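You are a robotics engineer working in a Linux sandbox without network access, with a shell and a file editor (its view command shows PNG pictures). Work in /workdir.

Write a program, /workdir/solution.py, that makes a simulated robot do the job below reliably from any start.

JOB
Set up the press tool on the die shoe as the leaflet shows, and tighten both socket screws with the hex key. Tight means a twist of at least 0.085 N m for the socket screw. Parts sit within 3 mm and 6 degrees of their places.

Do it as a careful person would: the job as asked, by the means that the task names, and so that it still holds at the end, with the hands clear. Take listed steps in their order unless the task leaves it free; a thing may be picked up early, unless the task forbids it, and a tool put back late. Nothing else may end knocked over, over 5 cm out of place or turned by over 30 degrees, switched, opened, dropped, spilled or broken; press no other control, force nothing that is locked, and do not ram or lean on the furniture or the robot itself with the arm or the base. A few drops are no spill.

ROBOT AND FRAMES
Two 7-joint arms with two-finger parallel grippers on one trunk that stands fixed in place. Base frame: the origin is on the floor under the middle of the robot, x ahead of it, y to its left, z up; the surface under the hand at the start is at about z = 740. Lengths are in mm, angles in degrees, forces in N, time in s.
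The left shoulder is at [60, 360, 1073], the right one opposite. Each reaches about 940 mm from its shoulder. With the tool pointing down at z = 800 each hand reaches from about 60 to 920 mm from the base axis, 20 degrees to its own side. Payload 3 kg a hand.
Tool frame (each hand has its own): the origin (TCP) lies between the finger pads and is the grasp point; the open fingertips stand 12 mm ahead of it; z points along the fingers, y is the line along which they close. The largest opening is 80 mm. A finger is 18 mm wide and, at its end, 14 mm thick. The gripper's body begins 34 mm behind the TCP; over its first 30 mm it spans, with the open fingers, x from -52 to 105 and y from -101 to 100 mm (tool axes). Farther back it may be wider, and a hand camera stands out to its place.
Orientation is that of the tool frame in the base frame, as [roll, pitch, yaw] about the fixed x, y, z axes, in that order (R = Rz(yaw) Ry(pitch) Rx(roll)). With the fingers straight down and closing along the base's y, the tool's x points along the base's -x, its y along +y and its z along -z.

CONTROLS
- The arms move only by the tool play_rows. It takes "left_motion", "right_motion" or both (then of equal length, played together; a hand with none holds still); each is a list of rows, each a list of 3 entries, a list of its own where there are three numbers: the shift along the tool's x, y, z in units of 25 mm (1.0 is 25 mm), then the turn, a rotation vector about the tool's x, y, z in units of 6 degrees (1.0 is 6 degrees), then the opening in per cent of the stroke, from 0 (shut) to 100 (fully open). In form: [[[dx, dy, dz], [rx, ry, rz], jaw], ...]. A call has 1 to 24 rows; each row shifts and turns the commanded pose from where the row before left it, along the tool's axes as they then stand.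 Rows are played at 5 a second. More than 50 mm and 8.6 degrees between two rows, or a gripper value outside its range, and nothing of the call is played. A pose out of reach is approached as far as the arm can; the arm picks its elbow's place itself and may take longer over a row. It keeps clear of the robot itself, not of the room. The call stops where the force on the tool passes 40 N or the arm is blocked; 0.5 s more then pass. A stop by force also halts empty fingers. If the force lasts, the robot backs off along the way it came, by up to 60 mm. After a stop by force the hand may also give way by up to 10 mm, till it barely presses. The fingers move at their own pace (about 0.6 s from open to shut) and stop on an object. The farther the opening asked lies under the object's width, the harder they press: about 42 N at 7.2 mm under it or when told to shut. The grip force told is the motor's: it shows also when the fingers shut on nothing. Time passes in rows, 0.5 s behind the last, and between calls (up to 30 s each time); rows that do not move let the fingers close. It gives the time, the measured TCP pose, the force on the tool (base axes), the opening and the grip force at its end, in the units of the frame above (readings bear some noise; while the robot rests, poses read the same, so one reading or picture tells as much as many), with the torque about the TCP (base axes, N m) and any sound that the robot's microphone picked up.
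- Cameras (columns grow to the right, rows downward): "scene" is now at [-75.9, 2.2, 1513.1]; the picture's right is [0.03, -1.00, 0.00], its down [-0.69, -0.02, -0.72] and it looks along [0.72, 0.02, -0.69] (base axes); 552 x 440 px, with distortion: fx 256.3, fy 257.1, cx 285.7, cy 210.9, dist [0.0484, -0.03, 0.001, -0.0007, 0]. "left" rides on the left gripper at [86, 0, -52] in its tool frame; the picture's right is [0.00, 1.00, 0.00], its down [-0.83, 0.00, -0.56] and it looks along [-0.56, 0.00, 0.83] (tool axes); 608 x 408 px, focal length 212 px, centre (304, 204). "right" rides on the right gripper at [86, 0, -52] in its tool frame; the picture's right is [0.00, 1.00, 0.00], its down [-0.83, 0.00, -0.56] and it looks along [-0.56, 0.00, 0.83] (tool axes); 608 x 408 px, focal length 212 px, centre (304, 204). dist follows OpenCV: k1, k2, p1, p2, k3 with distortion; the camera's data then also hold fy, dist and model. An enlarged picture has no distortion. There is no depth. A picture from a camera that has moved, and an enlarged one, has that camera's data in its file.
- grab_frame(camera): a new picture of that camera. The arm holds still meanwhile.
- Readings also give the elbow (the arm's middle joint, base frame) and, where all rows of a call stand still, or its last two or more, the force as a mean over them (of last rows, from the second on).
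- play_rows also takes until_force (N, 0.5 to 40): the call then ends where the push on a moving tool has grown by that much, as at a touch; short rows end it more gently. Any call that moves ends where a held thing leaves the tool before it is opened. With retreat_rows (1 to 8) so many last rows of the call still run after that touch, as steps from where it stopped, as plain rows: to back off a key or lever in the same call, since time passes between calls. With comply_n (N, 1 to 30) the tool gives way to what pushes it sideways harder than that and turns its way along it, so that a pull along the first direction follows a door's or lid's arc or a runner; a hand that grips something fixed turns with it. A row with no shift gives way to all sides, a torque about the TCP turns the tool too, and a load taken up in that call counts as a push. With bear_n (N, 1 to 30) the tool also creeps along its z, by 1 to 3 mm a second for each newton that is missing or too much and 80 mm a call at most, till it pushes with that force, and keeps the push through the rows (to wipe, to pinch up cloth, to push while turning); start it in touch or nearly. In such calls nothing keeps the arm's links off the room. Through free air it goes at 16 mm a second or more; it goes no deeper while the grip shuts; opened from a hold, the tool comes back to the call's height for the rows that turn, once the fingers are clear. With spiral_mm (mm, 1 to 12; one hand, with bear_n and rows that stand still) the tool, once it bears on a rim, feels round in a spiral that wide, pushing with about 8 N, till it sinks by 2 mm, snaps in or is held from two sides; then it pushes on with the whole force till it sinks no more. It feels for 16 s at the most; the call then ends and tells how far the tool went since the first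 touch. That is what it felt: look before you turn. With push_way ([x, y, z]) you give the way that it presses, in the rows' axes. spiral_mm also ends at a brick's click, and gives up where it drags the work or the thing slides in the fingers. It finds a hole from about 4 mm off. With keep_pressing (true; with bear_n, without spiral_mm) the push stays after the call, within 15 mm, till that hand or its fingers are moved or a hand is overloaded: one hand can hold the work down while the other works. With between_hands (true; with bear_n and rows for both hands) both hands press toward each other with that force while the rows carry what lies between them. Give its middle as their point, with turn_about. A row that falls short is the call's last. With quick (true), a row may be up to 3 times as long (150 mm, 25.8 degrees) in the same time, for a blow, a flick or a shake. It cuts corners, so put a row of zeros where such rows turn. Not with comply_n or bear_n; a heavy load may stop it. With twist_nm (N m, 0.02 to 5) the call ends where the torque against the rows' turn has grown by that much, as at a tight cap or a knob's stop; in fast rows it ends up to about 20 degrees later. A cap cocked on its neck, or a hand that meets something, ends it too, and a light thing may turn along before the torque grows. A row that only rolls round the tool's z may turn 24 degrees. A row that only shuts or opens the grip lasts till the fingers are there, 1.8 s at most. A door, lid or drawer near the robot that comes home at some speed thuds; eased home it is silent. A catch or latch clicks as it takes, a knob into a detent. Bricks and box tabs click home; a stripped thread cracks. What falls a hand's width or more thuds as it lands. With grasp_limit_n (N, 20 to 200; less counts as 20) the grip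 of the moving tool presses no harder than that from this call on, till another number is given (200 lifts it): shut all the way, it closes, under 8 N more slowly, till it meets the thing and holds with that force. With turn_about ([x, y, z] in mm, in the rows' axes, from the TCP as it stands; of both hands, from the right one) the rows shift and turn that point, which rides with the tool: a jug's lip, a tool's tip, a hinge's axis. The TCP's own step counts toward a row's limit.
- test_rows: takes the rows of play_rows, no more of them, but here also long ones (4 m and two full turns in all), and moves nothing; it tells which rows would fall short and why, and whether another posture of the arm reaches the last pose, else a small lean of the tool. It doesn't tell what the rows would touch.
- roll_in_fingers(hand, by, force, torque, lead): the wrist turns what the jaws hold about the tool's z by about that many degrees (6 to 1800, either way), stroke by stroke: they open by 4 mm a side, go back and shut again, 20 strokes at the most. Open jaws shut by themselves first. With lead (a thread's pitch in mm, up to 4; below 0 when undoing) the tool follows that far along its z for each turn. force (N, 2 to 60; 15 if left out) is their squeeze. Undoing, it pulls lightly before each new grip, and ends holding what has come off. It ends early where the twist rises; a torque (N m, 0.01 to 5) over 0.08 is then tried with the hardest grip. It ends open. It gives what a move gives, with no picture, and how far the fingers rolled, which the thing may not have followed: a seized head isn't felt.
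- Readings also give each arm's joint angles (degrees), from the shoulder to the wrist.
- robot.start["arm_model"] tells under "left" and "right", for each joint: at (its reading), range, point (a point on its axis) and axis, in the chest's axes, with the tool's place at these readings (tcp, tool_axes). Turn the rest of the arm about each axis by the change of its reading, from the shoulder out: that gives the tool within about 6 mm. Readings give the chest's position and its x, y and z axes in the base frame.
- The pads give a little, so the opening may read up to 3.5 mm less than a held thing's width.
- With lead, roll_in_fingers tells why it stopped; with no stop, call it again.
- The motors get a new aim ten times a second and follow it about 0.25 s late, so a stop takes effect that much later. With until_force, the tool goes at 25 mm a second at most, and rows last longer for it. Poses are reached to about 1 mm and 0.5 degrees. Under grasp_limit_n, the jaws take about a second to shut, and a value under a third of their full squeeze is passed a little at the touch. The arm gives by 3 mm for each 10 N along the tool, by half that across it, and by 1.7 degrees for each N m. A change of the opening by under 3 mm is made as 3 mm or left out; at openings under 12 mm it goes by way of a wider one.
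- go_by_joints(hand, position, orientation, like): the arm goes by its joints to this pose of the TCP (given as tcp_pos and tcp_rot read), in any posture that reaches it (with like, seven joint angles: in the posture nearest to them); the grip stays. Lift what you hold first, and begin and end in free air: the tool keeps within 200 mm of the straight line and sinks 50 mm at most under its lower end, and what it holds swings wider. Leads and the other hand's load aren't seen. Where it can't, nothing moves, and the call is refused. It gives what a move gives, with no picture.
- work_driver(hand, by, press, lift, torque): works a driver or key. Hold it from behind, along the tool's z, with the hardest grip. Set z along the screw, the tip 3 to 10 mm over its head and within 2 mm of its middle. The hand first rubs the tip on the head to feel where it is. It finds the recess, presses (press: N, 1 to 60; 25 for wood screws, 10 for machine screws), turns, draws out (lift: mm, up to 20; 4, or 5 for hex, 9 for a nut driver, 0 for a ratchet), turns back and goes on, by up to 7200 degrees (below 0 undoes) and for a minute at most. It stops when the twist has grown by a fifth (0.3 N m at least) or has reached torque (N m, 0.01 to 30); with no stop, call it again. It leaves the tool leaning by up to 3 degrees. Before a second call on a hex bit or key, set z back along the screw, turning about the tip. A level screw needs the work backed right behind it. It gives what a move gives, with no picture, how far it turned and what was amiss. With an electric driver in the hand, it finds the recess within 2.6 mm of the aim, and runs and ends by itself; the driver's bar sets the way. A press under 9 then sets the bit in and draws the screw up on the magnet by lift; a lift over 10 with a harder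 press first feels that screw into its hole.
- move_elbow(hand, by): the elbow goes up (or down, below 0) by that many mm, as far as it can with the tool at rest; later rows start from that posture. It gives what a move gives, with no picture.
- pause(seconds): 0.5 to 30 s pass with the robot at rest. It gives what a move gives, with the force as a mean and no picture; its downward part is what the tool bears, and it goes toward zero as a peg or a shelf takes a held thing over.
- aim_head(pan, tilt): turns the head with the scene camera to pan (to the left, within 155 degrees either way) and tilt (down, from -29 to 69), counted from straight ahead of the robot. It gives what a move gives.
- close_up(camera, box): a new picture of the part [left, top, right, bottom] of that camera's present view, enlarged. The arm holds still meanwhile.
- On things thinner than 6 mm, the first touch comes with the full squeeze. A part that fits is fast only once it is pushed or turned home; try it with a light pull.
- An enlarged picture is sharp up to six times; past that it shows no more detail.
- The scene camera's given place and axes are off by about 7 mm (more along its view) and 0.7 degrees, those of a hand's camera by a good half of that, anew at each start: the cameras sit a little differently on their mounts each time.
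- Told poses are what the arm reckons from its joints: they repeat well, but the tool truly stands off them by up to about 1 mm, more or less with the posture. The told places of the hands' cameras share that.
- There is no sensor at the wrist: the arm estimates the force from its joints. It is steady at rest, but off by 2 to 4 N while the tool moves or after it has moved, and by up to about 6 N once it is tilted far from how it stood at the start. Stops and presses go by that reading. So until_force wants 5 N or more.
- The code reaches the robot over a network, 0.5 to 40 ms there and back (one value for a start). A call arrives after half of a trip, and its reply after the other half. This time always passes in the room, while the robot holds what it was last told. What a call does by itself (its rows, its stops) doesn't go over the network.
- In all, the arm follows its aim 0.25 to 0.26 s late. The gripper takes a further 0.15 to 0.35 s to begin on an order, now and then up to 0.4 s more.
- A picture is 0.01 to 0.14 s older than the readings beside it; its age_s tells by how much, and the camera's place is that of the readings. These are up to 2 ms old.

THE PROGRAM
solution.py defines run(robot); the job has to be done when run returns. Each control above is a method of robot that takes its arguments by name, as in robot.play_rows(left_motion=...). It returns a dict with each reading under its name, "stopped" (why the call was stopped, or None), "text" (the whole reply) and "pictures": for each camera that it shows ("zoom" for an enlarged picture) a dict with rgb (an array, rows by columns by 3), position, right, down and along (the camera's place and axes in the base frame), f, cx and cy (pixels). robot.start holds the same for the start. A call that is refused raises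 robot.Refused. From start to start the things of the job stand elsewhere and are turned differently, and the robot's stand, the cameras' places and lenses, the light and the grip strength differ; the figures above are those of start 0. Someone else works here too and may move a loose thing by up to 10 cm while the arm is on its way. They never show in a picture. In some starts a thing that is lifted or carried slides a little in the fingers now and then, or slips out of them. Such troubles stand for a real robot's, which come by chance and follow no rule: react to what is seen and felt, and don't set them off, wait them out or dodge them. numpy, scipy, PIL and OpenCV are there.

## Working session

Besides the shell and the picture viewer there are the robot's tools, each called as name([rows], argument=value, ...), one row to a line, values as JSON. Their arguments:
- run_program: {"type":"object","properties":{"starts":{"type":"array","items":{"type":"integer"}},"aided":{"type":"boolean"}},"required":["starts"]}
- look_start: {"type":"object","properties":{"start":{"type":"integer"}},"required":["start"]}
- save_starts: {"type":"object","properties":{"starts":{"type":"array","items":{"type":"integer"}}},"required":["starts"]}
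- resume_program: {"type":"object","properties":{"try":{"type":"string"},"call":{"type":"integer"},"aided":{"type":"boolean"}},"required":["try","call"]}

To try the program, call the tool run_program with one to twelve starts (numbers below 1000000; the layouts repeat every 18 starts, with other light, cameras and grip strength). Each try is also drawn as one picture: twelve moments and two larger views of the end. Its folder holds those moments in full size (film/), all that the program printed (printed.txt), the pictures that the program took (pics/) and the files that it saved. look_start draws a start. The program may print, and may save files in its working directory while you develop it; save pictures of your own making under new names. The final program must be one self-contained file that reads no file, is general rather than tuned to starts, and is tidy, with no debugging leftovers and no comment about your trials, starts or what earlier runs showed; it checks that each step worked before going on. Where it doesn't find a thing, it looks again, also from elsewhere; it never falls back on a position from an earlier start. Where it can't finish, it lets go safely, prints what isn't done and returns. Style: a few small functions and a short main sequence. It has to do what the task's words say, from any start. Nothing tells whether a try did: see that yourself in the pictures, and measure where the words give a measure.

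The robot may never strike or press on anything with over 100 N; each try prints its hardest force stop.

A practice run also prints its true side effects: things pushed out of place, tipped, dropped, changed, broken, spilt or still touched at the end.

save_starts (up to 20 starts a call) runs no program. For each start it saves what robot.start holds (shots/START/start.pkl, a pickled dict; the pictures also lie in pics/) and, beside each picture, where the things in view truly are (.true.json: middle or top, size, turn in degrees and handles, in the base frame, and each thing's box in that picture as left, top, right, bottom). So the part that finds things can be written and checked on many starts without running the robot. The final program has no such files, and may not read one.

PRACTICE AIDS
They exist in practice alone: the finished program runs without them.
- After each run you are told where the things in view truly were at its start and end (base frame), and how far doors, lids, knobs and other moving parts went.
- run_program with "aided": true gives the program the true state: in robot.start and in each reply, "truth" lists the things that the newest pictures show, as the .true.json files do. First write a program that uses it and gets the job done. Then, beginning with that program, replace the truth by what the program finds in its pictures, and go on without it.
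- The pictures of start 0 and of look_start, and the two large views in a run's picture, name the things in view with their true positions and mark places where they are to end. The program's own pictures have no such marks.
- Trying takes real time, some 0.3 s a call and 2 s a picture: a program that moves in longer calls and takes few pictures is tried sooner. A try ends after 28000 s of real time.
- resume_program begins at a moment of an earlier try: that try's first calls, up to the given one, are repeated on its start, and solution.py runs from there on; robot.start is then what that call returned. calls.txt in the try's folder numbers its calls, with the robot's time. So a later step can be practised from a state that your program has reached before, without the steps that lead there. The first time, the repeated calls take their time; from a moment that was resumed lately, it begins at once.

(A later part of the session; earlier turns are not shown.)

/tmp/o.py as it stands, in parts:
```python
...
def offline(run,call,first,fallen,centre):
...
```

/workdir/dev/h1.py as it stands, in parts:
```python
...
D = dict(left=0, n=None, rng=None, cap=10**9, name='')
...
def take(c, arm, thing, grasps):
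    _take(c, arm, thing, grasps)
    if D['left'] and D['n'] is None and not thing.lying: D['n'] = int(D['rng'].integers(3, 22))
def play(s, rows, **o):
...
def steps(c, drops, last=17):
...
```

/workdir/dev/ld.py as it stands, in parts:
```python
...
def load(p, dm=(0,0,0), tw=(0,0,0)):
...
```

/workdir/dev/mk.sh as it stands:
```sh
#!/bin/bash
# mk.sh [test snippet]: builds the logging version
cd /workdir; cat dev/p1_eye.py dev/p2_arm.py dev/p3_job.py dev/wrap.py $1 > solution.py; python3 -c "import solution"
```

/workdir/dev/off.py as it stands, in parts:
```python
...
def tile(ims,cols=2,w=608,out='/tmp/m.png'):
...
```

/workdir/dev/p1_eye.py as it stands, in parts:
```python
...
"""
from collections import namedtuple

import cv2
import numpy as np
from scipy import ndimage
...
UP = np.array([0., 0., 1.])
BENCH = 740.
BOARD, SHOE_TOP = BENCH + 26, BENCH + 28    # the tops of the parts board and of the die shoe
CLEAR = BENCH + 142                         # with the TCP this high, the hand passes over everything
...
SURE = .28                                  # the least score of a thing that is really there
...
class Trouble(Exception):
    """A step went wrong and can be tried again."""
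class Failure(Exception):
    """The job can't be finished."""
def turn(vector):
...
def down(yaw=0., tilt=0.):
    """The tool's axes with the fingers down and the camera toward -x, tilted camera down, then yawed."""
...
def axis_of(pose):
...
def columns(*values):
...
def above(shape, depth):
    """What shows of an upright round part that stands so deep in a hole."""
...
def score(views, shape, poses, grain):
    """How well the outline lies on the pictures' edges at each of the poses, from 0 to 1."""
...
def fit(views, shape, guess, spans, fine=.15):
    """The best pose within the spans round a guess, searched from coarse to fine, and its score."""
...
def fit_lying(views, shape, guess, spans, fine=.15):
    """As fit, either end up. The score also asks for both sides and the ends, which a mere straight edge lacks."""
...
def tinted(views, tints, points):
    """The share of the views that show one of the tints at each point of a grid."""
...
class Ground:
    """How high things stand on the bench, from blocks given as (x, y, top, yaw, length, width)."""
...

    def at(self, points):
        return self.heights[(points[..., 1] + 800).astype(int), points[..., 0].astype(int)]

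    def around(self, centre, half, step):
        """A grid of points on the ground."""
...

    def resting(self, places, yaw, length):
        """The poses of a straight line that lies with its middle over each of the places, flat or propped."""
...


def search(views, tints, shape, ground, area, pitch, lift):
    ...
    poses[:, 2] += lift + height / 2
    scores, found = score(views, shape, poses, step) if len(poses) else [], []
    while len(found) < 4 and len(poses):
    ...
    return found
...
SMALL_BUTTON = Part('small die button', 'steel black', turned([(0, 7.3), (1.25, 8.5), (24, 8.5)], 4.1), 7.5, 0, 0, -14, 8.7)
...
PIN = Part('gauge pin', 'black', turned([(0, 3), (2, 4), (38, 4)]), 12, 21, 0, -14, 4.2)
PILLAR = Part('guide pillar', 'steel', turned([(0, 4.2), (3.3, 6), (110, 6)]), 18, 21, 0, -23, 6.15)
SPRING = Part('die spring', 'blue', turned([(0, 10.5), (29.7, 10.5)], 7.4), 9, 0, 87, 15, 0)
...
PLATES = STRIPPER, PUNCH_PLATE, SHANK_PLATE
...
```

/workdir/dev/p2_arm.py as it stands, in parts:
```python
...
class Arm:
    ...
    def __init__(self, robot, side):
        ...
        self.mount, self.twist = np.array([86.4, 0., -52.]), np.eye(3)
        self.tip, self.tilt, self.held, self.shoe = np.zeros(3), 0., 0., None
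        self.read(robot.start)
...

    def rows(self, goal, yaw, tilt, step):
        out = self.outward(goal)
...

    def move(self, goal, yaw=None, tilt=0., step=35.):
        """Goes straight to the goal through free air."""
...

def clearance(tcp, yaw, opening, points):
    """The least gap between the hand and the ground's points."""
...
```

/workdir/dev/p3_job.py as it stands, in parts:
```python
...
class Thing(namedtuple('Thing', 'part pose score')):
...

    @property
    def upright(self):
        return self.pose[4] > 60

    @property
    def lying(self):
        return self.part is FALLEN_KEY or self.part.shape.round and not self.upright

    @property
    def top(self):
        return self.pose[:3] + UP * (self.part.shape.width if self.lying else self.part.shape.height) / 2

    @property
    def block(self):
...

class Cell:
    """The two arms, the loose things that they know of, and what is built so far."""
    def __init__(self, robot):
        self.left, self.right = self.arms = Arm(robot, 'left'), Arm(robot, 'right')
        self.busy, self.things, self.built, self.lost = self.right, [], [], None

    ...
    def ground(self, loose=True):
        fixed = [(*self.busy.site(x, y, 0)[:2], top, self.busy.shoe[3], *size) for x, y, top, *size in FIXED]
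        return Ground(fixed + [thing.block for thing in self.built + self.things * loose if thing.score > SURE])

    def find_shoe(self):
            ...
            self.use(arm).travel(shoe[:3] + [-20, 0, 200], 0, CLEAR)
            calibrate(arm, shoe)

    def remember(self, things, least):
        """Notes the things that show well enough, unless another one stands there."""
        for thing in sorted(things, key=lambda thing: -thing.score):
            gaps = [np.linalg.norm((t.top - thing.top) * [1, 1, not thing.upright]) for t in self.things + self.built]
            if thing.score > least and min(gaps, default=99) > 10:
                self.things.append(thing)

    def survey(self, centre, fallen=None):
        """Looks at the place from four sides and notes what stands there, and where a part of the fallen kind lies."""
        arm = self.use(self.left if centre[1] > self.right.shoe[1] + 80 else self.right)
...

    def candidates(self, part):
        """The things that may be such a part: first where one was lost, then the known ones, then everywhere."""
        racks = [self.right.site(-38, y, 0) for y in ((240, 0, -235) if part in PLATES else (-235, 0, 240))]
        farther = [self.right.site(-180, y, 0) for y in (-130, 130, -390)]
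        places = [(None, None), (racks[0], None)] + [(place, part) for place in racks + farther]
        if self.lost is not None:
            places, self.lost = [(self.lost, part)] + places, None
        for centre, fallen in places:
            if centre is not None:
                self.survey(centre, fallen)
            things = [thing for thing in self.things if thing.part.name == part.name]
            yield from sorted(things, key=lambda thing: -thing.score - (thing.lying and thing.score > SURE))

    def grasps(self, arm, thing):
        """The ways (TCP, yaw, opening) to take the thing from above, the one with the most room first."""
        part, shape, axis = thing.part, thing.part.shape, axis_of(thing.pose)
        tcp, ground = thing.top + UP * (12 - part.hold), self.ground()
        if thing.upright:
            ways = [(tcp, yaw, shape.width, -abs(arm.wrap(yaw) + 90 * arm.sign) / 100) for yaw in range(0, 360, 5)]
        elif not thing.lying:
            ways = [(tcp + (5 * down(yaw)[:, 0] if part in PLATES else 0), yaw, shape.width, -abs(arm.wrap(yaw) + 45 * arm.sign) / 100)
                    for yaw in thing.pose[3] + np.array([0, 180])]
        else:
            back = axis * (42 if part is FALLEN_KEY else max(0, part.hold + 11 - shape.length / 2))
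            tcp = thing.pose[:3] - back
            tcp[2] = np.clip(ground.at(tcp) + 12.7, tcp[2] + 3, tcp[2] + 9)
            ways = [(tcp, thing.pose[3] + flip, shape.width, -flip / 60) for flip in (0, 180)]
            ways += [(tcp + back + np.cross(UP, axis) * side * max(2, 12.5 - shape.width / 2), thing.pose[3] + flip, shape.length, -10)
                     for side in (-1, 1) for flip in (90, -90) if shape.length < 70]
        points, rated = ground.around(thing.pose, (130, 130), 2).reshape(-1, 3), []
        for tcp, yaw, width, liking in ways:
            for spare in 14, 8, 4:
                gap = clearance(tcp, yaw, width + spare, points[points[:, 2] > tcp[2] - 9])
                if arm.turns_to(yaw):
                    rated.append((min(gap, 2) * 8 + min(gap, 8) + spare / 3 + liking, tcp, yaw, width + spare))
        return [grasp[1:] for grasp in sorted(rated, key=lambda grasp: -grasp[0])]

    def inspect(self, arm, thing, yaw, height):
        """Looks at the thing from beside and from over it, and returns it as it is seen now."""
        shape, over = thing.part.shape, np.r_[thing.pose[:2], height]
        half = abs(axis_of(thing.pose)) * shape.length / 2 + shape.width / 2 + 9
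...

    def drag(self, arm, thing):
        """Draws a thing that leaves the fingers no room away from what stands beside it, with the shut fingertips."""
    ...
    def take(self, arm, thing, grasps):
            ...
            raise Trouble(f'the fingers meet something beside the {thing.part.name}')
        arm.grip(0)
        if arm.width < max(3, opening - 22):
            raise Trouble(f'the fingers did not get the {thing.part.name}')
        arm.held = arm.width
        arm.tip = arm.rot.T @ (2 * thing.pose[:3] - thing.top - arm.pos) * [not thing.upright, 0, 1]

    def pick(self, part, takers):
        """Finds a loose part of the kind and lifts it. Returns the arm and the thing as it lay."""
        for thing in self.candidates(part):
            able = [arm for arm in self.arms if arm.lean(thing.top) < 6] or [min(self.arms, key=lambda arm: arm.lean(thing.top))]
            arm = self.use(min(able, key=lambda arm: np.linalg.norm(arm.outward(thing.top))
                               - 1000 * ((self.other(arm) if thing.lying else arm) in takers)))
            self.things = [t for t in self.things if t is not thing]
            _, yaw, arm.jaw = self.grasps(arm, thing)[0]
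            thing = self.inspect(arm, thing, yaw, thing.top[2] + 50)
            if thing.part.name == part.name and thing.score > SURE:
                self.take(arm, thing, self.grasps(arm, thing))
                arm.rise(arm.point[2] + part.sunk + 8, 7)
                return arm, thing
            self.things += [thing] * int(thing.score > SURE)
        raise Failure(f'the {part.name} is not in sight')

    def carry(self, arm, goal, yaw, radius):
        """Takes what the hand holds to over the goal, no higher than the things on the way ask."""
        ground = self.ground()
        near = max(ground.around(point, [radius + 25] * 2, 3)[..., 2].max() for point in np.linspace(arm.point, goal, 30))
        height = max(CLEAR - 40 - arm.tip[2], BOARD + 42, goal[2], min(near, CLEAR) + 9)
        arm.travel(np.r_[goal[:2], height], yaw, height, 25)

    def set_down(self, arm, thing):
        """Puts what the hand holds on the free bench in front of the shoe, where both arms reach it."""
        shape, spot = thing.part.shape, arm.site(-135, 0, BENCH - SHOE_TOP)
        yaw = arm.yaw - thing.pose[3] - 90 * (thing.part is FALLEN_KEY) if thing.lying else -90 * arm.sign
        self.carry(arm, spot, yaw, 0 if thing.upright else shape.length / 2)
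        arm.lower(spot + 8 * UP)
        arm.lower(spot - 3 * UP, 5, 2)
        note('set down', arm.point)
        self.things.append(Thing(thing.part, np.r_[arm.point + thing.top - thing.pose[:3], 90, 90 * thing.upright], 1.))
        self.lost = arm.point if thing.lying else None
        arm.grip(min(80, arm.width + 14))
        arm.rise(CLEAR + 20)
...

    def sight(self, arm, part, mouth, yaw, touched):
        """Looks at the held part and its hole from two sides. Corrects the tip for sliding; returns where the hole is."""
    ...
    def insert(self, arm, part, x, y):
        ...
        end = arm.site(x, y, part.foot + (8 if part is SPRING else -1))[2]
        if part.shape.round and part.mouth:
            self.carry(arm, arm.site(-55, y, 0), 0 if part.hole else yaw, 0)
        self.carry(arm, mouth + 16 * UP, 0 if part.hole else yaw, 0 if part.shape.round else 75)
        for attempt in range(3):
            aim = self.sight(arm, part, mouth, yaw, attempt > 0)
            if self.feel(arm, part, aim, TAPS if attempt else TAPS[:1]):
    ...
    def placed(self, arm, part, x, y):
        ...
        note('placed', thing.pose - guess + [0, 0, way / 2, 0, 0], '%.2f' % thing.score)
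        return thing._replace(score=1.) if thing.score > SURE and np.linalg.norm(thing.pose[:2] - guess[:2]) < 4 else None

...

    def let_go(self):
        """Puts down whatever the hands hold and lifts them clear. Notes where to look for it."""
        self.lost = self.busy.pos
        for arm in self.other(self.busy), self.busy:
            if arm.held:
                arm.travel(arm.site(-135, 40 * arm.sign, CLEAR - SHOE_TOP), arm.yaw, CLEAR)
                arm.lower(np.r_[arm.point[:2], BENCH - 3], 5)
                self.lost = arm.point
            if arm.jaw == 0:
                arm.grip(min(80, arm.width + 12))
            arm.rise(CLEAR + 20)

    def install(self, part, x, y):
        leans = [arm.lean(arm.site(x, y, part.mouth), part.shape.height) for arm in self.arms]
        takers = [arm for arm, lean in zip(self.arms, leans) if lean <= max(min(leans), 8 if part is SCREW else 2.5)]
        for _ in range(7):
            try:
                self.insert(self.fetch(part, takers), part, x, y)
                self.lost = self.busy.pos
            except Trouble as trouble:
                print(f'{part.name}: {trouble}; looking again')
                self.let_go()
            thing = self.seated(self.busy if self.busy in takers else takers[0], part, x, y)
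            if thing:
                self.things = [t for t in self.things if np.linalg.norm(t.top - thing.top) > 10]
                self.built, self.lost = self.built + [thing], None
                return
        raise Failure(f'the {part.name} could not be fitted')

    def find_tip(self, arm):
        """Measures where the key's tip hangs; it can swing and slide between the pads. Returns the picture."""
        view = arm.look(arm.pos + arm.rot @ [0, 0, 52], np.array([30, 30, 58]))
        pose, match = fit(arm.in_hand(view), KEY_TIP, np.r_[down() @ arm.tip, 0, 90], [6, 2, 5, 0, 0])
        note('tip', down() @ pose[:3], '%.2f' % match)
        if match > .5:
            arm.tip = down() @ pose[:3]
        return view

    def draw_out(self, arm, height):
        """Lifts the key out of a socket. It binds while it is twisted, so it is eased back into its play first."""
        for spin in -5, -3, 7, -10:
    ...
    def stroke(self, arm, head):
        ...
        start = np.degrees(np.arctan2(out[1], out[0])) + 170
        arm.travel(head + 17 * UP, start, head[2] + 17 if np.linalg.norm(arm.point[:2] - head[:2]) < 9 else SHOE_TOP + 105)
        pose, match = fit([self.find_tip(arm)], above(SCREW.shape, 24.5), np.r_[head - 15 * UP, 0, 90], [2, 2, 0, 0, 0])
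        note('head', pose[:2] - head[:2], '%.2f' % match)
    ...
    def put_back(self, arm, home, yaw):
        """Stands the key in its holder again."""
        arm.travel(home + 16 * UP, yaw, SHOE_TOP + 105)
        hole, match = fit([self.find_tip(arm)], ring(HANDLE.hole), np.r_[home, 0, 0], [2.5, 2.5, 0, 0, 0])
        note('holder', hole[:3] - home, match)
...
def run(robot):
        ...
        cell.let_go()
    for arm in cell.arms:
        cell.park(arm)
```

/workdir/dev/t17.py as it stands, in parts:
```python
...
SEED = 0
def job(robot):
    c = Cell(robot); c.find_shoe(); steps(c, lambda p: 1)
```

View /workdir/start0/pics/000_scene.png

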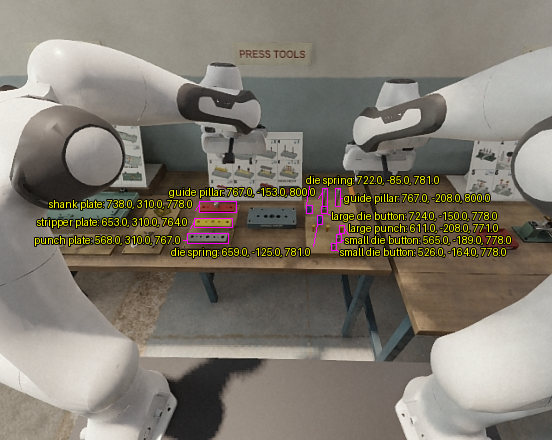

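```bash
cd /workdir; mkdir -p dev/bak/c6; cp dev/p?_*.py dev/bak/c6/
python3 - <<'E'
import re
def sub(path, a, b):
    s = open(path).read(); assert s.count(a) == 1, (path, a[:60], s.count(a)); open(path, 'w').write(s.replace(a, b))
def between(path, a, b, new):
    s = open(path).read(); i = s.index(a); j = s.index(b, i); open(path, 'w').write(s[:i] + new + s[j:])
P1, P2, P3 = 'dev/p1_eye.py', 'dev/p2_arm.py', 'dev/p3_job.py'
sub(P1, 'from collections import namedtuple\n', 'from collections import namedtuple\nfrom contextlib import contextmanager, suppress\nfrom itertools import product\n')
between(P1, '    def resting(self', '    scores, found = ', '''    def propped(self, feet, yaw, length):
        """The poses of a straight line that has its lower end at one of the feet and rests on what lies in its way."""
        reach = np.linspace(1, length - 3, 24)
        rises = self.at(feet[:, None] + np.outer(reach, turn([0, 0, yaw])[:, 0])) - feet[:, 2:]
        poses = columns(*feet.T, yaw, np.degrees(np.minimum(np.arctan2(rises, reach), np.arccos(reach / length)).max(1)))
        poses[:, :3] += axis_of(poses) * length / 2
        return poses[poses[:, 2] > self.at(poses) + 2]

    def route(self, start, goal, radius):
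        """The corners of the way on which a load of that radius hangs least high over the ground."""
        random = np.random.default_rng(0)
        corners = np.tile(np.linspace(start, goal, 4), (900, 1, 1))
        corners[:, 1:3] += random.uniform(-90, 90, (900, 2, 3)) * random.random((900, 1, 1))
        corners[:, 1:3, 0] = corners[:, 1:3, 0].clip(goal[0] - 30, max(start[0], goal[0] + 60))
        points = np.linspace(corners[:, :-1], corners[:, 1:], 25, axis=2)
        falls = self.at(points, ndimage.maximum_filter(self.heights, int(2 * radius))) - self.at(points) + 12
        return corners[(falls.mean(2) * np.linalg.norm(np.diff(corners[..., :2], axis=1), axis=2)).sum(1).argmin()]


def search(views, tints, shape, ground, area, pitch, lift):
    """The best few poses, with their scores, at the places that have about the right colour, so far over the ground."""
    step, height = shape.grain, shape.width if shape.round and not pitch else shape.height
    grid, yaws = ground.around(*area, step), np.arange(0, 1 if pitch else 180, step * 115 / shape.length)
    places = grid[ndimage.gaussian_filter(tinted(views, tints, grid + (lift + height) * UP), shape.width / step / 4) > .12]
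    poses = [columns(*(places + lift * UP).T, yaw, pitch) for yaw in yaws]
    poses = np.vstack(poses + [ground.propped(places, yaw, shape.length) for yaw in np.r_[yaws, yaws + 180] if not pitch and not lift])
    poses[:, :3] += axis_of(poses + [0, 0, 0, 0, 90 - pitch]) * height / 2
''')
sub(P1, '''    def at(self, points):
        return self.heights[(points''', '''    def at(self, points, heights=None):
        return (self.heights if heights is None else heights)[(points''')

between(P2, '    def rows(self', '    def move(self', '''    def through(self, points, yaw, tilt=0.):
        """Rows that take the tip through the points while the hand turns evenly to the yaw, the tilt and the lean needed."""
        first, last = self.angles(), self.angles(points[-1], yaw, tilt)
        pos, rot, rows = self.pos, self.rot, []
        for point, angles in zip(points, np.linspace(first, last, len(points) + 1)[1:]):
            aim = turn(angles[2:]) @ down(*angles[:2])
            shift = np.round(rot.T @ (point - aim @ self.tip - pos), 1)
            spin = np.round(Rotation.from_matrix(rot.T @ aim).as_rotvec(degrees=True), 1)
            pos, rot = pos + rot @ shift, rot @ turn(spin)
            rows.append((shift, spin))
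        return rows

    def angles(self, goal=None, yaw=0., tilt=0.):
        """The hand's yaw, tilt and lean (a rotation vector): at a goal, or as it stands."""
        if goal is None:
            return np.r_[self.yaw, self.tilt, Rotation.from_matrix(self.rot @ down(self.yaw, self.tilt).T).as_rotvec(degrees=True)]
        out = self.outward(goal)
        return np.r_[yaw, tilt, np.cross(out, UP) / np.linalg.norm(out) * self.lean(goal, self.tip[2]) * (tilt == 0)]

    def rows(self, goal, yaw, tilt, step):
        count = max(1, np.linalg.norm(goal - self.point) / step, np.linalg.norm(self.angles(goal, yaw, tilt) - self.angles()) / 6.5)
        return self.through(np.linspace(self.point, goal, int(np.ceil(count)) + 1)[1:], yaw, tilt)

''')
sub(P2, "self.tip, self.tilt, self.held, self.shoe = np.zeros(3), 0., 0., None", "self.tip, self.tilt, self.held, self.load, self.shoe = np.zeros(3), 0., 0., (0., 0.), None")
s = open(P2).read(); i = s.index('def clearance(')
open(P2, 'w').write(s[:i] + '''def hand(opening):
    """Fingers, body and camera as boxes: from x, to x, half width, height of the underside over the TCP."""
    return np.array([[-9, 9, opening / 2 + 15, -12], [-11, 11, opening / 2 + 27, 10], [-25, 25, 103, 33],
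                     [-52, -25, 17, 45], [70, 112, 15, 30], [25, 85, 8, 66]])


def gaps(origin, yaw, boxes, points):
    """How far each of the ground's points is beside each box, and how far under it."""
    back, front, side, under = boxes.T
    x, y, z = ((points - origin) @ down(yaw)).T[:, :, None]
    return np.maximum(np.maximum(back - x, x - front), abs(y) - side), z + under
''')

sub(P3, "return self.pose[4] > 60", "return self.pose[4] == 90")
between(P3, '''    @property
    def block(self)''', '''class Cell''', '''    @property
    def blocks(self):
        length, width = self.part.shape[:2]
        shank = [(*self.top + 25 * UP, 0, 22, 22)] if self.part is SHANK_PLATE else []
        return [(*self.top, self.pose[3], width if self.upright else length, width)] + shank

    @property
    def neck(self):
        """How far from its middle toward its foot a lying part is taken, so that its top stays free for the other hand."""
        return 42 if self.part is FALLEN_KEY else max(0, self.part.hold + 11 - self.part.shape.length / 2)


''')
sub(P3, "self.busy, self.things, self.built, self.lost = self.right, [], [], None", "self.busy, self.things, self.built, self.lost, self.mirages = self.right, [], [], None, []")
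sub(P3, "Ground(fixed + [thing.block for thing in self.built + self.things * loose if thing.score > SURE])",
        "Ground(sum((thing.blocks for thing in self.built + self.things * loose if thing.score > SURE), fixed))")
sub(P3, '''            calibrate(arm, shoe)
''', '''            calibrate(arm, shoe)
        for y in 240, -235:
            self.survey(self.right.site(-38, y, 0))
''')
between(P3, '    def remember(', '    def survey(', '''    def remember(self, things, least):
        """Notes the things that show well enough, unless another one stands there or it is the foot of the leaflet."""
        for thing in sorted(things, key=lambda thing: -thing.score):
            apart = [np.linalg.norm((t.top - thing.top) * [1, 1, not thing.upright]) for t in self.things + self.built + self.mirages]
            x, y = thing.pose[:2] - self.right.shoe[:2]
            if thing.score > least and min(apart, default=99) > 10 and (x < 110 or abs(y) > 260):
                self.things.append(thing)

''')
between(P3, '    def candidates(', '    def drag(', '''    def candidates(self, part):
        """The things that may be such a part: first the known one or those where one was lost, then everywhere."""
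        racks = [self.right.site(-38, y, 0) for y in ((240, 0, -235) if part in PLATES else (-235, 0, 240))]
        farther = [self.right.site(-180, y, 0) for y in (-130, 130, -390)]
        first, self.lost = self.lost, None
        for centre in [first] + racks + farther:
            if centre is not None:
                self.survey(centre, part)
            things = [thing for thing in self.things if thing.part.name == part.name]
            yield from sorted(things, key=lambda thing: -thing.score - (thing.lying and thing.score > SURE))[:1 if centre is None else 4]

    def ways(self, arm, thing):
        """The ways to close the fingers on a thing from above: TCP, yaw, the width between them, and how much it is liked."""
        part, (length, width), axis = thing.part, thing.part.shape[:2], axis_of(thing.pose)
        tcp, ground = thing.top + UP * (12 - part.hold), self.ground()
        if thing.upright:
            yield from ((tcp, yaw, width, -abs(arm.wrap(yaw) + 90 * arm.sign) / 100) for yaw in range(0, 360, 5))
        elif not thing.lying:
            for yaw in thing.pose[3] + np.array([0, 180]):
                yield tcp + 5 * (part in PLATES) * down(yaw)[:, 0], yaw, width, -abs(arm.wrap(yaw) + 45 * arm.sign) / 100
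        else:
            backs = [thing.neck, 70] if part is FALLEN_KEY else [thing.neck] + [-40, 40] * (part is PILLAR)
            for back, angle, side in product(backs, range(0, 360, 15), (0, -1, 1)):
                yaw, sin, cos = thing.pose[3] + angle, abs(np.sin(np.radians(angle))), abs(np.cos(np.radians(angle)))
                tcp = thing.pose[:3] - axis * back * (cos > .5) + side * max(3, 12.5 - width / 2) * down(yaw)[:, 0]
                tcp[2] = np.clip(ground.at(tcp) + 12.7, tcp[2] + 3, tcp[2] + 9)
                span = min(length * sin + width * cos, (22 * sin + width) / cos)
                if span < 66 and thing.pose[2] + abs(axis[2]) * length / 2 < tcp[2] + 30:
                    yield tcp, yaw, span, -3 * (angle > 0) - 2 * (back != thing.neck) - 2 * abs(side) - 4 * sin - 8 * sin * cos

    def grasps(self, arm, thing):
        """The ways (TCP, yaw, opening) to take the thing, those with the most room for the hand first."""
        points, rated = self.ground().around(thing.pose, (150, 150), 2).reshape(-1, 3), []
        for (tcp, yaw, width, liking), spare in product(self.ways(arm, thing), (14, 8, 4)):
            if arm.turns_to(yaw):
                gap = np.maximum(*gaps(tcp, yaw, hand(width + spare), points[points[:, 2] > tcp[2] - 9])).min(initial=99)
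                rated.append((min(gap, 2) * 8 + min(gap, 6) + spare / 4 + liking, tcp, yaw, width + spare))
        note('grasps', [round(r[0]) for r in sorted(rated, key=lambda grasp: -grasp[0])[:3]])
        return [grasp[1:] for grasp in sorted(rated, key=lambda grasp: -grasp[0])]

    def inspect(self, arm, thing, yaw, height):
        """Looks at the thing from two places, steeply if it lies, and returns it as it is seen now."""
        shape, views = thing.part.shape, []
        half = abs(axis_of(thing.pose)) * shape.length / 2 + shape.width / 2 + 9
        for offset in ((-40, 45, 0), (-40, -45, 0)) if thing.lying else ((0, 55, 0), (0, 0, 0)):
            spot = np.r_[thing.pose[:2], max(CLEAR, height)] + down(yaw) @ offset
            arm.travel(np.minimum(spot, [arm.shoe[0] + 95, np.inf, np.inf]), yaw, CLEAR)
            if not any(offset) and height < CLEAR:
                arm.lower(np.r_[spot[:2], height], 8)
            views.append(arm.look(thing.pose[:3], half))
        if not thing.upright:
            seen = [Thing(thing.part, *fit_lying(views, shape, thing.pose, [4, 4, 4, 35 if thing.part is HANDLE else 6, 7]))]
        else:
            seen = [Thing(part, *fit(views, above(part.shape, part.sunk), np.r_[thing.top - UP * part.shape.height / 2, 0, 90], [5, 5, 4, 0, 0]))
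                    for part in ([PIN, SCREW] if thing.part in (PIN, SCREW) else [thing.part])]
            if min(score([view], above(shape, thing.part.sunk), seen[0].pose[None], .3)[0] for view in views) < .1:
                seen = [t._replace(score=0.) for t in seen if t.part is thing.part] + [t for t in seen if t.part is not thing.part]
        note('inspect', thing.pose, [(t.part.name, t.pose.round(1).tolist(), round(float(t.score), 2)) for t in seen])
        return max(seen, key=lambda thing: thing.score)

''')
between(P3, '''        arm.grip(0)
        if arm.width''', '    def sight(', '''        arm.grip(0)
        length, width = thing.part.shape[:2]
        if arm.width < (2 if thing.lying else width - 5):
            self.mirages.append(thing)
            raise Trouble(f'the fingers did not get the {thing.part.name}')
        arm.held = min(arm.width, 4.5) if thing.lying else arm.width
        arm.load = (width / 2 if thing.upright else length / 2, length / 2 if thing.lying else width / 2)
        arm.tip = arm.rot.T @ (2 * thing.pose[:3] - thing.top - arm.pos) * [not thing.upright, 0, 1]

    def pick(self, part, takers):
        """Finds a loose part of the kind and grips it. Returns the arm and the thing as it lies."""
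        for thing in self.candidates(part):
            able = [arm for arm in self.arms if arm.lean(thing.top) < 6] or [min(self.arms, key=lambda arm: arm.lean(thing.top))]
            arm = self.use(min(able, key=lambda arm: np.linalg.norm(arm.outward(thing.top))
                               - 1000 * ((self.other(arm) if thing.lying else arm) in takers)))
            self.things = [t for t in self.things if t is not thing]
            for _, yaw, arm.jaw in self.grasps(arm, thing)[:1]:
                thing = self.inspect(arm, thing, yaw, thing.top[2] + 50)
                if thing.part.name == part.name and thing.score > SURE:
                    self.take(arm, thing, self.grasps(arm, thing))
                    return arm, thing
                self.things += [thing] * int(thing.score > SURE)
        raise Failure(f'the {part.name} is not in sight')

    def carry(self, arm, goal, yaw, sag=0.):
        """Takes what the hand holds to over the goal: low over the ground, and by the open bench in front of the shoe."""
        ground, yaw = self.ground(), arm.wrap(yaw)
        corners = np.vstack([ground.route(arm.point, np.r_[arm.shoe[0] - 100, goal[1:]], arm.load[1] + 18), goal])
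        marks = np.r_[0, np.linalg.norm(np.diff(corners[:, :2], axis=0), axis=1).cumsum()]
        count = int(max(marks[-1] / 16, np.linalg.norm(arm.angles(goal, yaw) - arm.angles()) / 6)) + 2
        path = np.stack([np.interp(np.linspace(0, marks[-1], count), marks, values) for values in corners.T], 1)
        lean = max(arm.lean(point, arm.tip[2]) for point in corners)
        boxes = np.vstack([hand(arm.width) - [arm.tip[0], arm.tip[0], 0, 2 * lean - arm.tip[2]], [-arm.load[0], *arm.load, -sag]])
        for point, heading in zip(path, np.linspace(arm.yaw, yaw, count)):
            beside, under = gaps(point, heading, boxes, ground.around(point, (150, 150), 3).reshape(-1, 3))
            point[2] += 9 - under[beside < 10].min()
        ahead = np.arange(count) - np.arange(count)[:, None]
        path[:, 2] = (path[:, 2] - np.maximum(0, np.maximum(22 * (ahead - 1), -8 * (ahead + 1)))).max(1)
        note('carry', corners[:, :2].round().tolist(), (path[:, 2] - ground.at(path)).round().astype(int).tolist())
        arm.rise(path[0, 2], 7)
        if arm.point[2] > path[0, 2] + 8:
            arm.lower(path[0], 10)
        if not arm.play(arm.through(path[1:], yaw)):
            raise Trouble('the hand met something on its way')

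    def set_down(self, arm, thing):
        """Puts what the hand holds on the free bench in front of the shoe, where both arms reach it."""
        spot = arm.site(-135, 0, BENCH - SHOE_TOP)
        yaw = 90 * round((arm.yaw - thing.pose[3]) / 90) - 90 * (thing.part is FALLEN_KEY) if thing.lying else -90 * arm.sign
        self.carry(arm, spot, yaw, 0 if thing.upright else abs(axis_of(thing.pose)[2]) * thing.part.shape.length / 2)
        arm.lower(spot + 8 * UP)
        arm.lower(spot - 3 * UP, 5, 2)
        note('set down', arm.point)
        self.things.append(Thing(thing.part, np.r_[arm.point + thing.top - thing.pose[:3], 90, 90 * thing.upright], 1.))
        self.lost = None if thing.upright else arm.point
        arm.grip(min(80, arm.width + 14))
        arm.rise(CLEAR + 20)

    def hand_over(self, giver, thing):
        """Turns a part that was lying upright and lets the other hand take it by its top."""
        taker, part, yaw = self.other(giver), thing.part, -90 * giver.sign
        tilt = np.degrees(np.arccos(-axis_of(thing.pose) @ giver.rot[:, 2]))
        spot = giver.site(-150, 0, 160)
        self.carry(giver, spot, yaw, 5)
        giver.tip = giver.tip - [0, 0, part.shape.width / 2]
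        giver.move(spot, yaw)
        giver.move(spot, yaw, tilt)
        taker.unwind()
        thing, heading = (Thing(HANDLE, np.r_[spot, 0, 0], 1.), 0) if part is FALLEN_KEY else (Thing(part, np.r_[spot, 0, 90], 1.), -yaw)
        taker.jaw = thing.part.shape.width + 14
        taker.travel(thing.top + [0, -80 * giver.sign, 90], heading, CLEAR + 150)
        seen = self.inspect(taker, thing, heading, thing.top[2] + 65)
        if seen.score < .2:
            raise Trouble(f'the {part.name} does not show in the {giver.side} hand')
        heading += ((seen.pose[3] + 90) % 180 - 90) * (part is FALLEN_KEY)
        thing = thing._replace(pose=np.r_[seen.top - UP * thing.part.shape.height / 2, seen.pose[3:]])
        self.take(taker, thing, [(thing.top + UP * (12 - part.hold), heading, taker.jaw)])
        giver.grip(part.shape.width + 14)
        giver.move(giver.point - 90 * giver.rot[:, 2], yaw, tilt)
        giver.move(giver.point + [0, 130 * giver.sign, 60], yaw)
        return self.use(taker)

    def fetch(self, part, takers):
        """Returns one of the takers once it holds the part the right way up."""
        for _ in range(5):
            arm, thing = self.pick(part, takers)
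            if arm in takers and (thing.upright or not thing.lying and abs(thing.pose[4]) < 5):
                return arm
            if thing.lying and axis_of(thing.pose) @ arm.rot[:, 0] < -.985 and arm.tip[0] < 2 - thing.neck and self.other(arm) in takers:
                return self.hand_over(arm, thing)
            self.set_down(arm, thing)
        raise Trouble(f'no arm got hold of the {part.name}')

''')
between(P3, '''        if part.shape.round and part.mouth:''', '''        for attempt in range(3):
            aim''', '''        self.carry(arm, mouth, 0 if part.hole else yaw)
''')
sub(P3, "        return thing._replace(score=1.) if thing.score > SURE and np.linalg.norm(thing.pose[:2] - guess[:2]) < 4 else None",
        "        there = thing.score > SURE and np.linalg.norm(thing.pose[:2] - guess[:2]) < 3 and thing.pose[2] > guess[2] - way / 2 - 3\n        return thing._replace(score=1.) if there else None")
between(P3, '    def let_go(', '    def find_tip(', '''    def let_go(self):
        """Puts down whatever the hands hold and lifts them clear. Notes where to look for it."""
        self.lost = self.busy.pos
        for arm in self.other(self.busy), self.busy:
            with suppress(Trouble):
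                if arm.held:
                    arm.travel(arm.site(-135, 40 * arm.sign, CLEAR - SHOE_TOP), arm.yaw, CLEAR)
                    arm.lower(np.r_[arm.point[:2], BENCH - 3], 5)
                    self.lost = arm.point
            with suppress(Trouble):
                if arm.jaw == 0:
                    arm.grip(min(80, arm.width + 12))
                arm.rise(CLEAR + 20)

    @contextmanager
    def attempt(self, part):
        """Lets go safely if what is tried with the part goes wrong."""
        try:
            yield
        except Trouble as trouble:
            print(f'{part.name}: {trouble}; looking again')
            self.let_go()

    def install(self, part, x, y):
        leans = [arm.lean(arm.site(x, y, part.mouth), part.shape.height) for arm in self.arms]
        takers = [arm for arm, lean in zip(self.arms, leans) if lean <= max(min(leans), 8 if part is SCREW else 2.5)]
        self.mirages, near = [], False
        for _ in range(9):
            with self.attempt(part):
                try:
                    self.insert(self.fetch(part, takers), part, x, y)
                    self.lost = self.busy.pos
                finally:
                    near |= np.linalg.norm((self.busy.pos - self.busy.site(x, y, 0))[:2]) < 30
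            with self.attempt(part):
                thing = near and self.seated(self.busy if self.busy in takers else takers[0], part, x, y)
                if thing:
                    self.things = [t for t in self.things if np.linalg.norm(t.top - thing.top) > 10]
                    self.built, self.lost = self.built + [thing], None
                    return
        raise Failure(f'the {part.name} could not be fitted')

''')
sub(P3, '''        arm.travel(head + 17 * UP, start, head[2] + 17 if np.linalg.norm(arm.point[:2] - head[:2]) < 9 else SHOE_TOP + 105)
''', '''        if abs(arm.point[:2] - arm.shoe[:2]).max() > 60:
            self.carry(arm, head, start)
        arm.travel(head + 17 * UP, start, head[2] + 17 if np.linalg.norm(arm.point[:2] - head[:2]) < 9 else SHOE_TOP + 105)
''')
sub(P3, '''        arm.travel(home + 16 * UP, yaw, SHOE_TOP + 105)
''', '''        self.carry(arm, home, yaw)
        arm.move(home + 16 * UP)
''')
sub(P3, '''    for arm in cell.arms:
        cell.park(arm)''', '''    for arm in cell.arms:
        with suppress(Trouble):
            cell.park(arm)''')
E
dev/mk.sh dev/t17.py; grep -n "" runs/038_start3/log.txt | sed -n 1,60p | cut -c1-220
```

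```text
1:   3 shoe [737.63 -30.56 768.    89.91   0.  ] 0.464059553806137
2:   16 cal left [  3.52   2.69   1.22  -0.6   -0.12  -0.24 738.19 -29.48 768.    90.14] 0.05630077817821866
3:   31 cal right [ -4.24  -1.08   4.96  -0.11   0.14  -0.04 737.84 -29.86 768.    89.94] 0.118535208338027
4:== 31 t 51.6 ('small die button', 0, 26)
5:   42 survey [ 699.61 -264.82  791.  ] None 16
6:   47 inspect [ 728.09 -195.    778.23    0.     90.  ] [('small die button', [728.2, -195.7, 778.4, 0.0, 90.0], 0.63)]
7:   47 grasp right [ 728.24 -195.67  794.86] 90 31.0
8:   49 short -0.2
9:   53 DROP [737.3  -30.9  814.06]
10:small die button: HARNESS drop; looking again
11:   59 placed [-3.41  0.37 -4.69  0.    0.  ] 0.25
12:   67 survey [717.84 -30.9  791.  ] [([767.0, -230.0, 778.0, 0.0, 90.0], 0.43)] 18
13:   67 TRUTH {(737.0, -27.0, 772.0, 61.0, 129), (767.0, -230.0, 778.0, -115.0, 0)}
14:   72 inspect [ 766.76 -230.12  778.36    0.     90.  ] [('small die button', [766.5, -229.9, 777.6, 0.0, 90.0], 0.63)]
15:   72 grasp right [ 766.5  -229.91  794.11] 180 31.0
16:   74 short -0.1
17:   81 TRUE in hand small die button [-0.9 -0.1 15.8] 0 w 16.0
18:   83 TRUE in hand small die button [-0.4  0.  16.5] 1 w 16.0
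19:   83 in hand [ 0.   -0.24 28.49] [-0.   -0.   28.49] [ 0. 90.] 0.40
20:   83 hole [-0.4   0.09 -0.15] 0.67
21:   87 tap [0. 0.] [ 0.53  0.27 -4.04]
22:   89 end [ 0.33  0.32 -7.04] 7.8
23:   96 placed [-0.37 -0.03  7.69  0.    0.  ] 0.65
24:   101 press [ 0.2   0.19 -8.29]
25:   108 placed [-0.8  -0.16  0.89  0.    0.  ] 0.51
26:== 108 t 197.0 ('small die button', 0, -26)
27:   116 survey [ 699.61 -264.82  791.  ] None 16
28:   125 survey [ 699.61 -264.82  791.  ] [] 16
29:   125 TRUTH {(737.0, -27.0, 772.0, 61.0, 129), (738.0, -4.0, 766.0, 155.0, 1)}
30:   127 q right [53.0, 42.7, -34.6, 74.6, 24.0, 69.7, 107.5] [700.1, -3.9, 991.6]
31:   131 q right [31.6, 33.1, -7.9, 83.4, 4.8, 64.1, -67.1] [699.6, -55.0, 990.2]
32:   134 survey [699.84 -29.82 791.  ] [([731.0, -19.0, 773.0, 0.0, 90.0], 0.29)] 17
33:   134 TRUTH {(737.0, -27.0, 772.0, 61.0, 129), (738.0, -4.0, 766.0, 155.0, 1)}
34:   139 inspect [731.47 -18.55 772.8    0.    90.  ] [('small die button', [732.1, -15.4, 768.1, 0.0, 90.0], 0.0)]
35:   150 survey [700.08 210.18 791.  ] [] 23
36:   150 TRUTH {(737.0, -27.0, 772.0, 61.0, 129), (738.0, -4.0, 766.0, 155.0, 1)}
37:   159 survey [ 557.71 -159.68  791.  ] [] 23
38:   159 TRUTH {(737.0, -27.0, 772.0, 61.0, 129), (738.0, -4.0, 766.0, 155.0, 1)}
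39:   170 survey [557.97 100.32 791.  ] [([727.0, -12.0, 789.0, 302.0, -41.0], 0.37), ([733.0, -36.0, 774.0, 81.0, 7.0], 0.22)] 25
40:   170 TRUTH {(737.0, -27.0, 772.0, 61.0, 129), (738.0, -4.0, 766.0, 155.0, 1)}
41:   178 inspect [726.63 -11.83 788.95 301.72 -40.57] [('small die button', [726.0, -14.0, 789.2, 295.4, -27.9], 0.11)]
42:   184 inspect [732.99 -36.38 774.28  81.48   7.06] [('small die button', [729.0, -35.6, 773.2, 88.6, -14.3], 0.1)]
43:   193 q right [50.7, 3.8, -57.5, 128.6, 4.2, 49.5, -189.3] [583.2, -419.1, 991.1]
44:   194 survey [ 557.45 -419.68  791.  ] [] 23
45:   194 TRUTH {(737.0, -27.0, 772.0, 61.0, 129), (738.0, -4.0, 766.0, 155.0, 1)}
46:FAILED small die button the small die button is not in sight
47:== 194 t 451.2 ('large die button', 0, 0)
48:   199 inspect [ 622.22 -315.46  778.91    0.     90.  ] [('large die button', [622.1, -315.5, 778.5, 0.0, 90.0], 0.64)]
49:   199 grasp right [ 622.08 -315.51  794.98] 50 36
50:   201 short -0.3
51:   205 DROP [728.5  -51.36 813.98]
52:large die button: HARNESS drop; looking again
53:   211 placed [-0.9   5.01 -3.97  0.    0.  ] 0.11
54:   218 q right [40.9, 44.3, -25.5, 68.5, 18.5, 70.8, -164.0] [742.5, -51.1, 991.0]
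55:   219 survey [717.84 -51.3  791.  ] [] 21
56:   219 TRUTH {(679.0, 2.0, 751.0, 75.0, 90)}
57:   220 q right [58.3, 42.3, -54.8, 88.0, 36.4, 69.2, -28.7] [718.4, -159.2, 990.3]
58:   227 q right [34.1, 29.1, -31.0, 94.5, 16.7, 61.0, -182.0] [725.1, -264.8, 991.1]
59:   228 survey [ 699.61 -264.82  791.  ] None 21
60:   229 q right [57.1, 38.0, -58.4, 96.8, 35.5, 65.1, -37.0] [710.6, -250.3, 991.0]
```

```bash
cd /workdir; python3 - <<'E'
s=open('dev/h1.py').read()
s=s.replace("int(D['rng'].integers(3, 22))","int(D['rng'].integers(3, 48))")
open('dev/h1.py','w').write(s)
open('dev/t0.py','w').write(s+"\n")
open('dev/t17.py','w').write(s+"\ndef job(robot):\n    c = Cell(robot); c.find_shoe(); steps(c, lambda p: 1)\n")
E
dev/mk.sh dev/t0.py
cat > /tmp/o2.py <<'E'
exec(open('/tmp/o.py').read().split("if __name__")[0])
Arm.play=lambda s,rows,**o:(print('rows',len(rows),'max',max(np.linalg.norm(a) for a,b in rows).round(1),max(np.linalg.norm(b) for a,b in rows).round(1)),True)[1]
Arm.rise=lambda s,h,*a:(s.pos.__setitem__(2,max(s.pos[2],h+s.tip[2])))
c,V=offline('036_start3',32,11,None,[700,-265,0])
for t in list(c.things):
    if t.part in (PIN,PILLAR,SMALL_BUTTON,SPRING,SCREW,LARGE_PUNCH):
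        a=c.right; keep=c.things; c.things=[u for u in keep if u is not t]
        t0=time.time(); tcp,yaw,op=c.grasps(a,t)[0]; t1=time.time()
        a.pos=tcp.copy(); a.rot=down(yaw); a.yaw=a.wrap(yaw); a.width=t.part.shape.width; a.load=(a.width/2,)*2; a.tip=a.rot.T@(2*t.pose[:3]-t.top-a.pos)*[0,0,1]
        print(t.part.name,(t.pose[:2]-a.shoe[:2]).round(),yaw); c.carry(a,a.site(0,26,0),0); print('   times',round(t1-t0,1),round(time.time()-t1,1)); c.things=keep
E
python3 /tmp/o2.py 2>&1 | cut -c1-260
```

```text
   32 survey [ 700. -265.  791.] None 16
time 6.392364978790283
   32 grasps [25, 25, 25]
die spring [ -32. -238.] 75
   32 carry [[706.0, -268.0], [616.0, -239.0], [608.0, -108.0], [638.0, -4.0], [738.0, -4.0]] [18, 39, 39, 9, 39, 39, 31, 23, 15, 9, 9, 35, 35, 35, 27, 19, 11, 9, 9, 9, 9, 15, 37, 37, 37, 9, 9, 9, 9]
rows 28 max 25.9 2.7
   times 0.0 0.0
   32 grasps [-34, -35, -36]
die spring [  41. -260.] 165
   32 carry [[778.0, -290.0], [771.0, -195.0], [746.0, -40.0], [638.0, -4.0], [738.0, -4.0]] [32, 35, 35, 35, 12, 35, 35, 35, 61, 61, 61, 33, 25, 17, 9, 9, 9, 9, 9, 9, 9, 37, 37, 37, 37, 37, 37, 9, 9, 9, 9]
rows 30 max 17.5 5.5
   times 0.0 0.0
   32 grasps [26, 25, 25]
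guide pillar [  80. -223.] 90
   32 carry [[817.0, -253.0], [782.0, -121.0], [680.0, -14.0], [638.0, -4.0], [738.0, -4.0]] [9, 9, 9, 9, 9, 9, 37, 37, 37, 9, 9, 9, 9, 9, 9, 9, 9, 9, 9, 37, 37, 29, 37, 37, 9, 9, 9, 9]
rows 27 max 17.7 3.4
   times 0.0 0.0
   32 grasps [25, 25, 25]
gauge pin [   1. -278.] 5
   32 carry [[739.0, -308.0], [739.0, -265.0], [634.0, -106.0], [638.0, -4.0], [738.0, -4.0]] [9, 20, 20, 38, 38, 38, 30, 22, 14, 14, 14, 40, 35, 27, 19, 11, 9, 9, 9, 9, 9, 9, 15, 37, 37, 9, 9, 9, 9]
rows 28 max 27.0 0.2
   times 0.0 0.0
   32 grasps [21, 20, 19]
gauge pin [   1. -333.] 40
   32 carry [[739.0, -363.0], [632.0, -218.0], [616.0, -181.0], [638.0, -4.0], [738.0, -4.0]] [20, 20, 20, 20, 20, 20, 17, 39, 39, 9, 39, 39, 31, 23, 15, 35, 35, 27, 19, 11, 9, 9, 9, 9, 9, 9, 15, 37, 37, 9, 9, 9, 9]
rows 32 max 26.9 1.3
   times 0.0 0.0
   32 grasps [26, 25, 25]
guide pillar [  80. -278.] 90
   32 carry [[817.0, -308.0], [769.0, -271.0], [768.0, -70.0], [638.0, -4.0], [738.0, -4.0]] [15, 37, 37, 37, 37, 37, 9, 32, 32, 32, 24, 42, 37, 9, 9, 9, 9, 9, 9, 9, 9, 9, 9, 37, 37, 37, 29, 37, 37, 9, 9, 9, 9]
rows 32 max 27.1 2.9
   times 0.0 0.0
   32 grasps [26, 25, 25]
gauge pin [ -77. -333.] 90
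   32 carry [[661.0, -363.0], [629.0, -317.0], [618.0, -72.0], [638.0, -4.0], [738.0, -4.0]] [11, 33, 33, 33, 9, 33, 33, 25, 17, 13, 14, 14, 14, 35, 35, 35, 27, 19, 11, 9, 9, 9, 9, 9, 15, 37, 37, 9, 9, 9, 9]
rows 30 max 27.0 3.0
   times 0.0 0.0
   32 grasps [26, 25, 25]
small die button [ -10. -165.] 90
   32 carry [[728.0, -195.0], [635.0, -114.0], [648.0, -75.0], [638.0, -4.0], [738.0, -4.0]] [9, 9, 9, 35, 37, 37, 37, 37, 29, 21, 20, 20, 20, 20, 12, 15, 37, 37, 37, 9, 9, 9, 9]
rows 22 max 24.2 4.1
   times 0.0 0.0
   32 grasps [26, 25, 25]
gauge pin [-155. -333.] 90
   32 carry [[583.0, -363.0], [608.0, -182.0], [608.0, -89.0], [638.0, -4.0], [738.0, -4.0]] [9, 9, 9, 9, 9, 9, 9, 9, 9, 9, 9, 9, 9, 35, 35, 27, 19, 11, 9, 9, 9, 9, 9, 9, 15, 37, 37, 9, 9, 9, 9]
rows 30 max 26.9 3.0
   times 0.0 0.0
   32 grasps [25, 25, 24]
small die button [  29. -200.] 180
   32 carry [[767.0, -230.0], [761.0, -121.0], [677.0, -45.0], [638.0, -4.0], [738.0, -4.0]] [9, 9, 9, 9, 16, 42, 42, 37, 37, 9, 9, 9, 9, 9, 9, 9, 9, 9, 9, 37, 37, 37, 37, 29, 37, 37, 37, 9, 9, 9, 9, 9]
rows 31 max 14.6 5.9
   times 0.0 0.0
   32 grasps [26, 25, 25]
large punch [ -77. -278.] 90
   32 carry [[661.0, -308.0], [608.0, -258.0], [635.0, -86.0], [638.0, -4.0], [738.0, -4.0]] [33, 33, 33, 25, 17, 9, 9, 9, 9, 9, 9, 35, 35, 27, 19, 11, 9, 9, 9, 9, 15, 37, 37, 37, 9, 9, 9, 9]
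rows 27 max 25.2 3.4
   times 0.0 0.0
```

```bash
cd /workdir; cat > dev/ed.py <<'E'
def sub(path, a, b):
    s = open(path).read(); assert s.count(a) == 1, (path, a[:60], s.count(a)); open(path, 'w').write(s.replace(a, b))
def between(path, a, b, new):
    s = open(path).read(); i = s.index(a); j = s.index(b, i); open(path, 'w').write(s[:i] + new + s[j:])
P1, P2, P3 = 'dev/p1_eye.py', 'dev/p2_arm.py', 'dev/p3_job.py'
E
python3 - <<'E'
exec(open('dev/ed.py').read())
sub(P1, '''    def route(self, start, goal, radius):
        """The corners of the way on which a load of that radius hangs least high over the ground."""''', '''    def route(self, start, goal, radius, shoe):
        """The corners of the way round the shoe on which a load of that radius hangs least high over the ground."""''')
sub(P1, '''- self.at(points) + 12
''', '''- self.at(points) + 12
        falls += 100 * (abs(points[..., :2] - shoe[:2]) < (75, 145)).all(-1)
''')
sub(P3, "arm.load[1] + 18), goal])", "arm.load[1] + 18, arm.shoe), goal])")
E
dev/mk.sh dev/t0.py; python3 /tmp/o2.py 2>&1 | grep carry | cut -c1-230
```

```text
   32 carry [[706.0, -268.0], [616.0, -239.0], [608.0, -108.0], [638.0, -4.0], [738.0, -4.0]] [18, 39, 39, 9, 39, 39, 31, 23, 15, 9, 9, 35, 35, 35, 27, 19, 11, 9, 9, 9, 9, 15, 37, 37, 37, 9, 9, 9, 9]
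   32 carry [[778.0, -290.0], [696.0, -260.0], [647.0, -151.0], [638.0, -4.0], [738.0, -4.0]] [35, 35, 38, 38, 38, 10, 39, 39, 40, 40, 9, 40, 66, 58, 50, 42, 34, 26, 18, 16, 16, 9, 15, 37, 37, 37, 9, 9, 9, 9]
   32 carry [[817.0, -253.0], [695.0, -186.0], [649.0, -153.0], [638.0, -4.0], [738.0, -4.0]] [10, 32, 32, 9, 9, 32, 32, 9, 32, 32, 24, 42, 35, 35, 27, 19, 11, 9, 9, 9, 9, 9, 15, 37, 37, 9, 9, 9, 9]
   32 carry [[739.0, -308.0], [739.0, -250.0], [622.0, -131.0], [638.0, -4.0], [738.0, -4.0]] [9, 20, 20, 20, 20, 12, 12, 9, 18, 40, 40, 66, 58, 50, 42, 34, 26, 18, 10, 9, 9, 9, 9, 15, 37, 37, 9, 9, 9, 9]
   32 carry [[739.0, -363.0], [632.0, -218.0], [616.0, -181.0], [638.0, -4.0], [738.0, -4.0]] [20, 20, 20, 20, 20, 20, 17, 39, 39, 9, 39, 39, 31, 23, 15, 35, 35, 27, 19, 11, 9, 9, 9, 9, 9, 9, 15, 37, 37, 9, 9, 9, 9]
   32 carry [[817.0, -308.0], [695.0, -223.0], [649.0, -171.0], [638.0, -4.0], [738.0, -4.0]] [15, 37, 37, 9, 37, 37, 38, 38, 38, 30, 40, 40, 40, 40, 66, 58, 50, 42, 34, 26, 18, 10, 9, 9, 15, 37, 37, 37, 9, 9, 9, 9]
   32 carry [[661.0, -363.0], [629.0, -317.0], [618.0, -72.0], [638.0, -4.0], [738.0, -4.0]] [11, 33, 33, 33, 9, 33, 33, 25, 17, 13, 14, 14, 14, 35, 35, 35, 27, 19, 11, 9, 9, 9, 9, 9, 15, 37, 37, 9, 9, 9, 9]
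   32 carry [[728.0, -195.0], [656.0, -173.0], [635.0, -36.0], [638.0, -4.0], [738.0, -4.0]] [9, 23, 40, 40, 40, 66, 58, 50, 42, 34, 26, 20, 12, 9, 9, 15, 37, 37, 37, 9, 9, 9, 9]
   32 carry [[583.0, -363.0], [608.0, -182.0], [608.0, -89.0], [638.0, -4.0], [738.0, -4.0]] [9, 9, 9, 9, 9, 9, 9, 9, 9, 9, 9, 9, 9, 35, 35, 27, 19, 11, 9, 9, 9, 9, 9, 9, 15, 37, 37, 9, 9, 9, 9]
   32 carry [[767.0, -230.0], [673.0, -195.0], [623.0, -68.0], [638.0, -4.0], [738.0, -4.0]] [39, 39, 39, 39, 39, 39, 40, 40, 40, 40, 66, 66, 58, 50, 42, 34, 26, 18, 10, 9, 9, 9, 9, 20, 37, 37, 37, 9, 9, 9, 9, 9]
   32 carry [[661.0, -308.0], [608.0, -258.0], [635.0, -86.0], [638.0, -4.0], [738.0, -4.0]] [33, 33, 33, 25, 17, 9, 9, 9, 9, 9, 9, 35, 35, 27, 19, 11, 9, 9, 9, 9, 15, 37, 37, 37, 9, 9, 9, 9]
```

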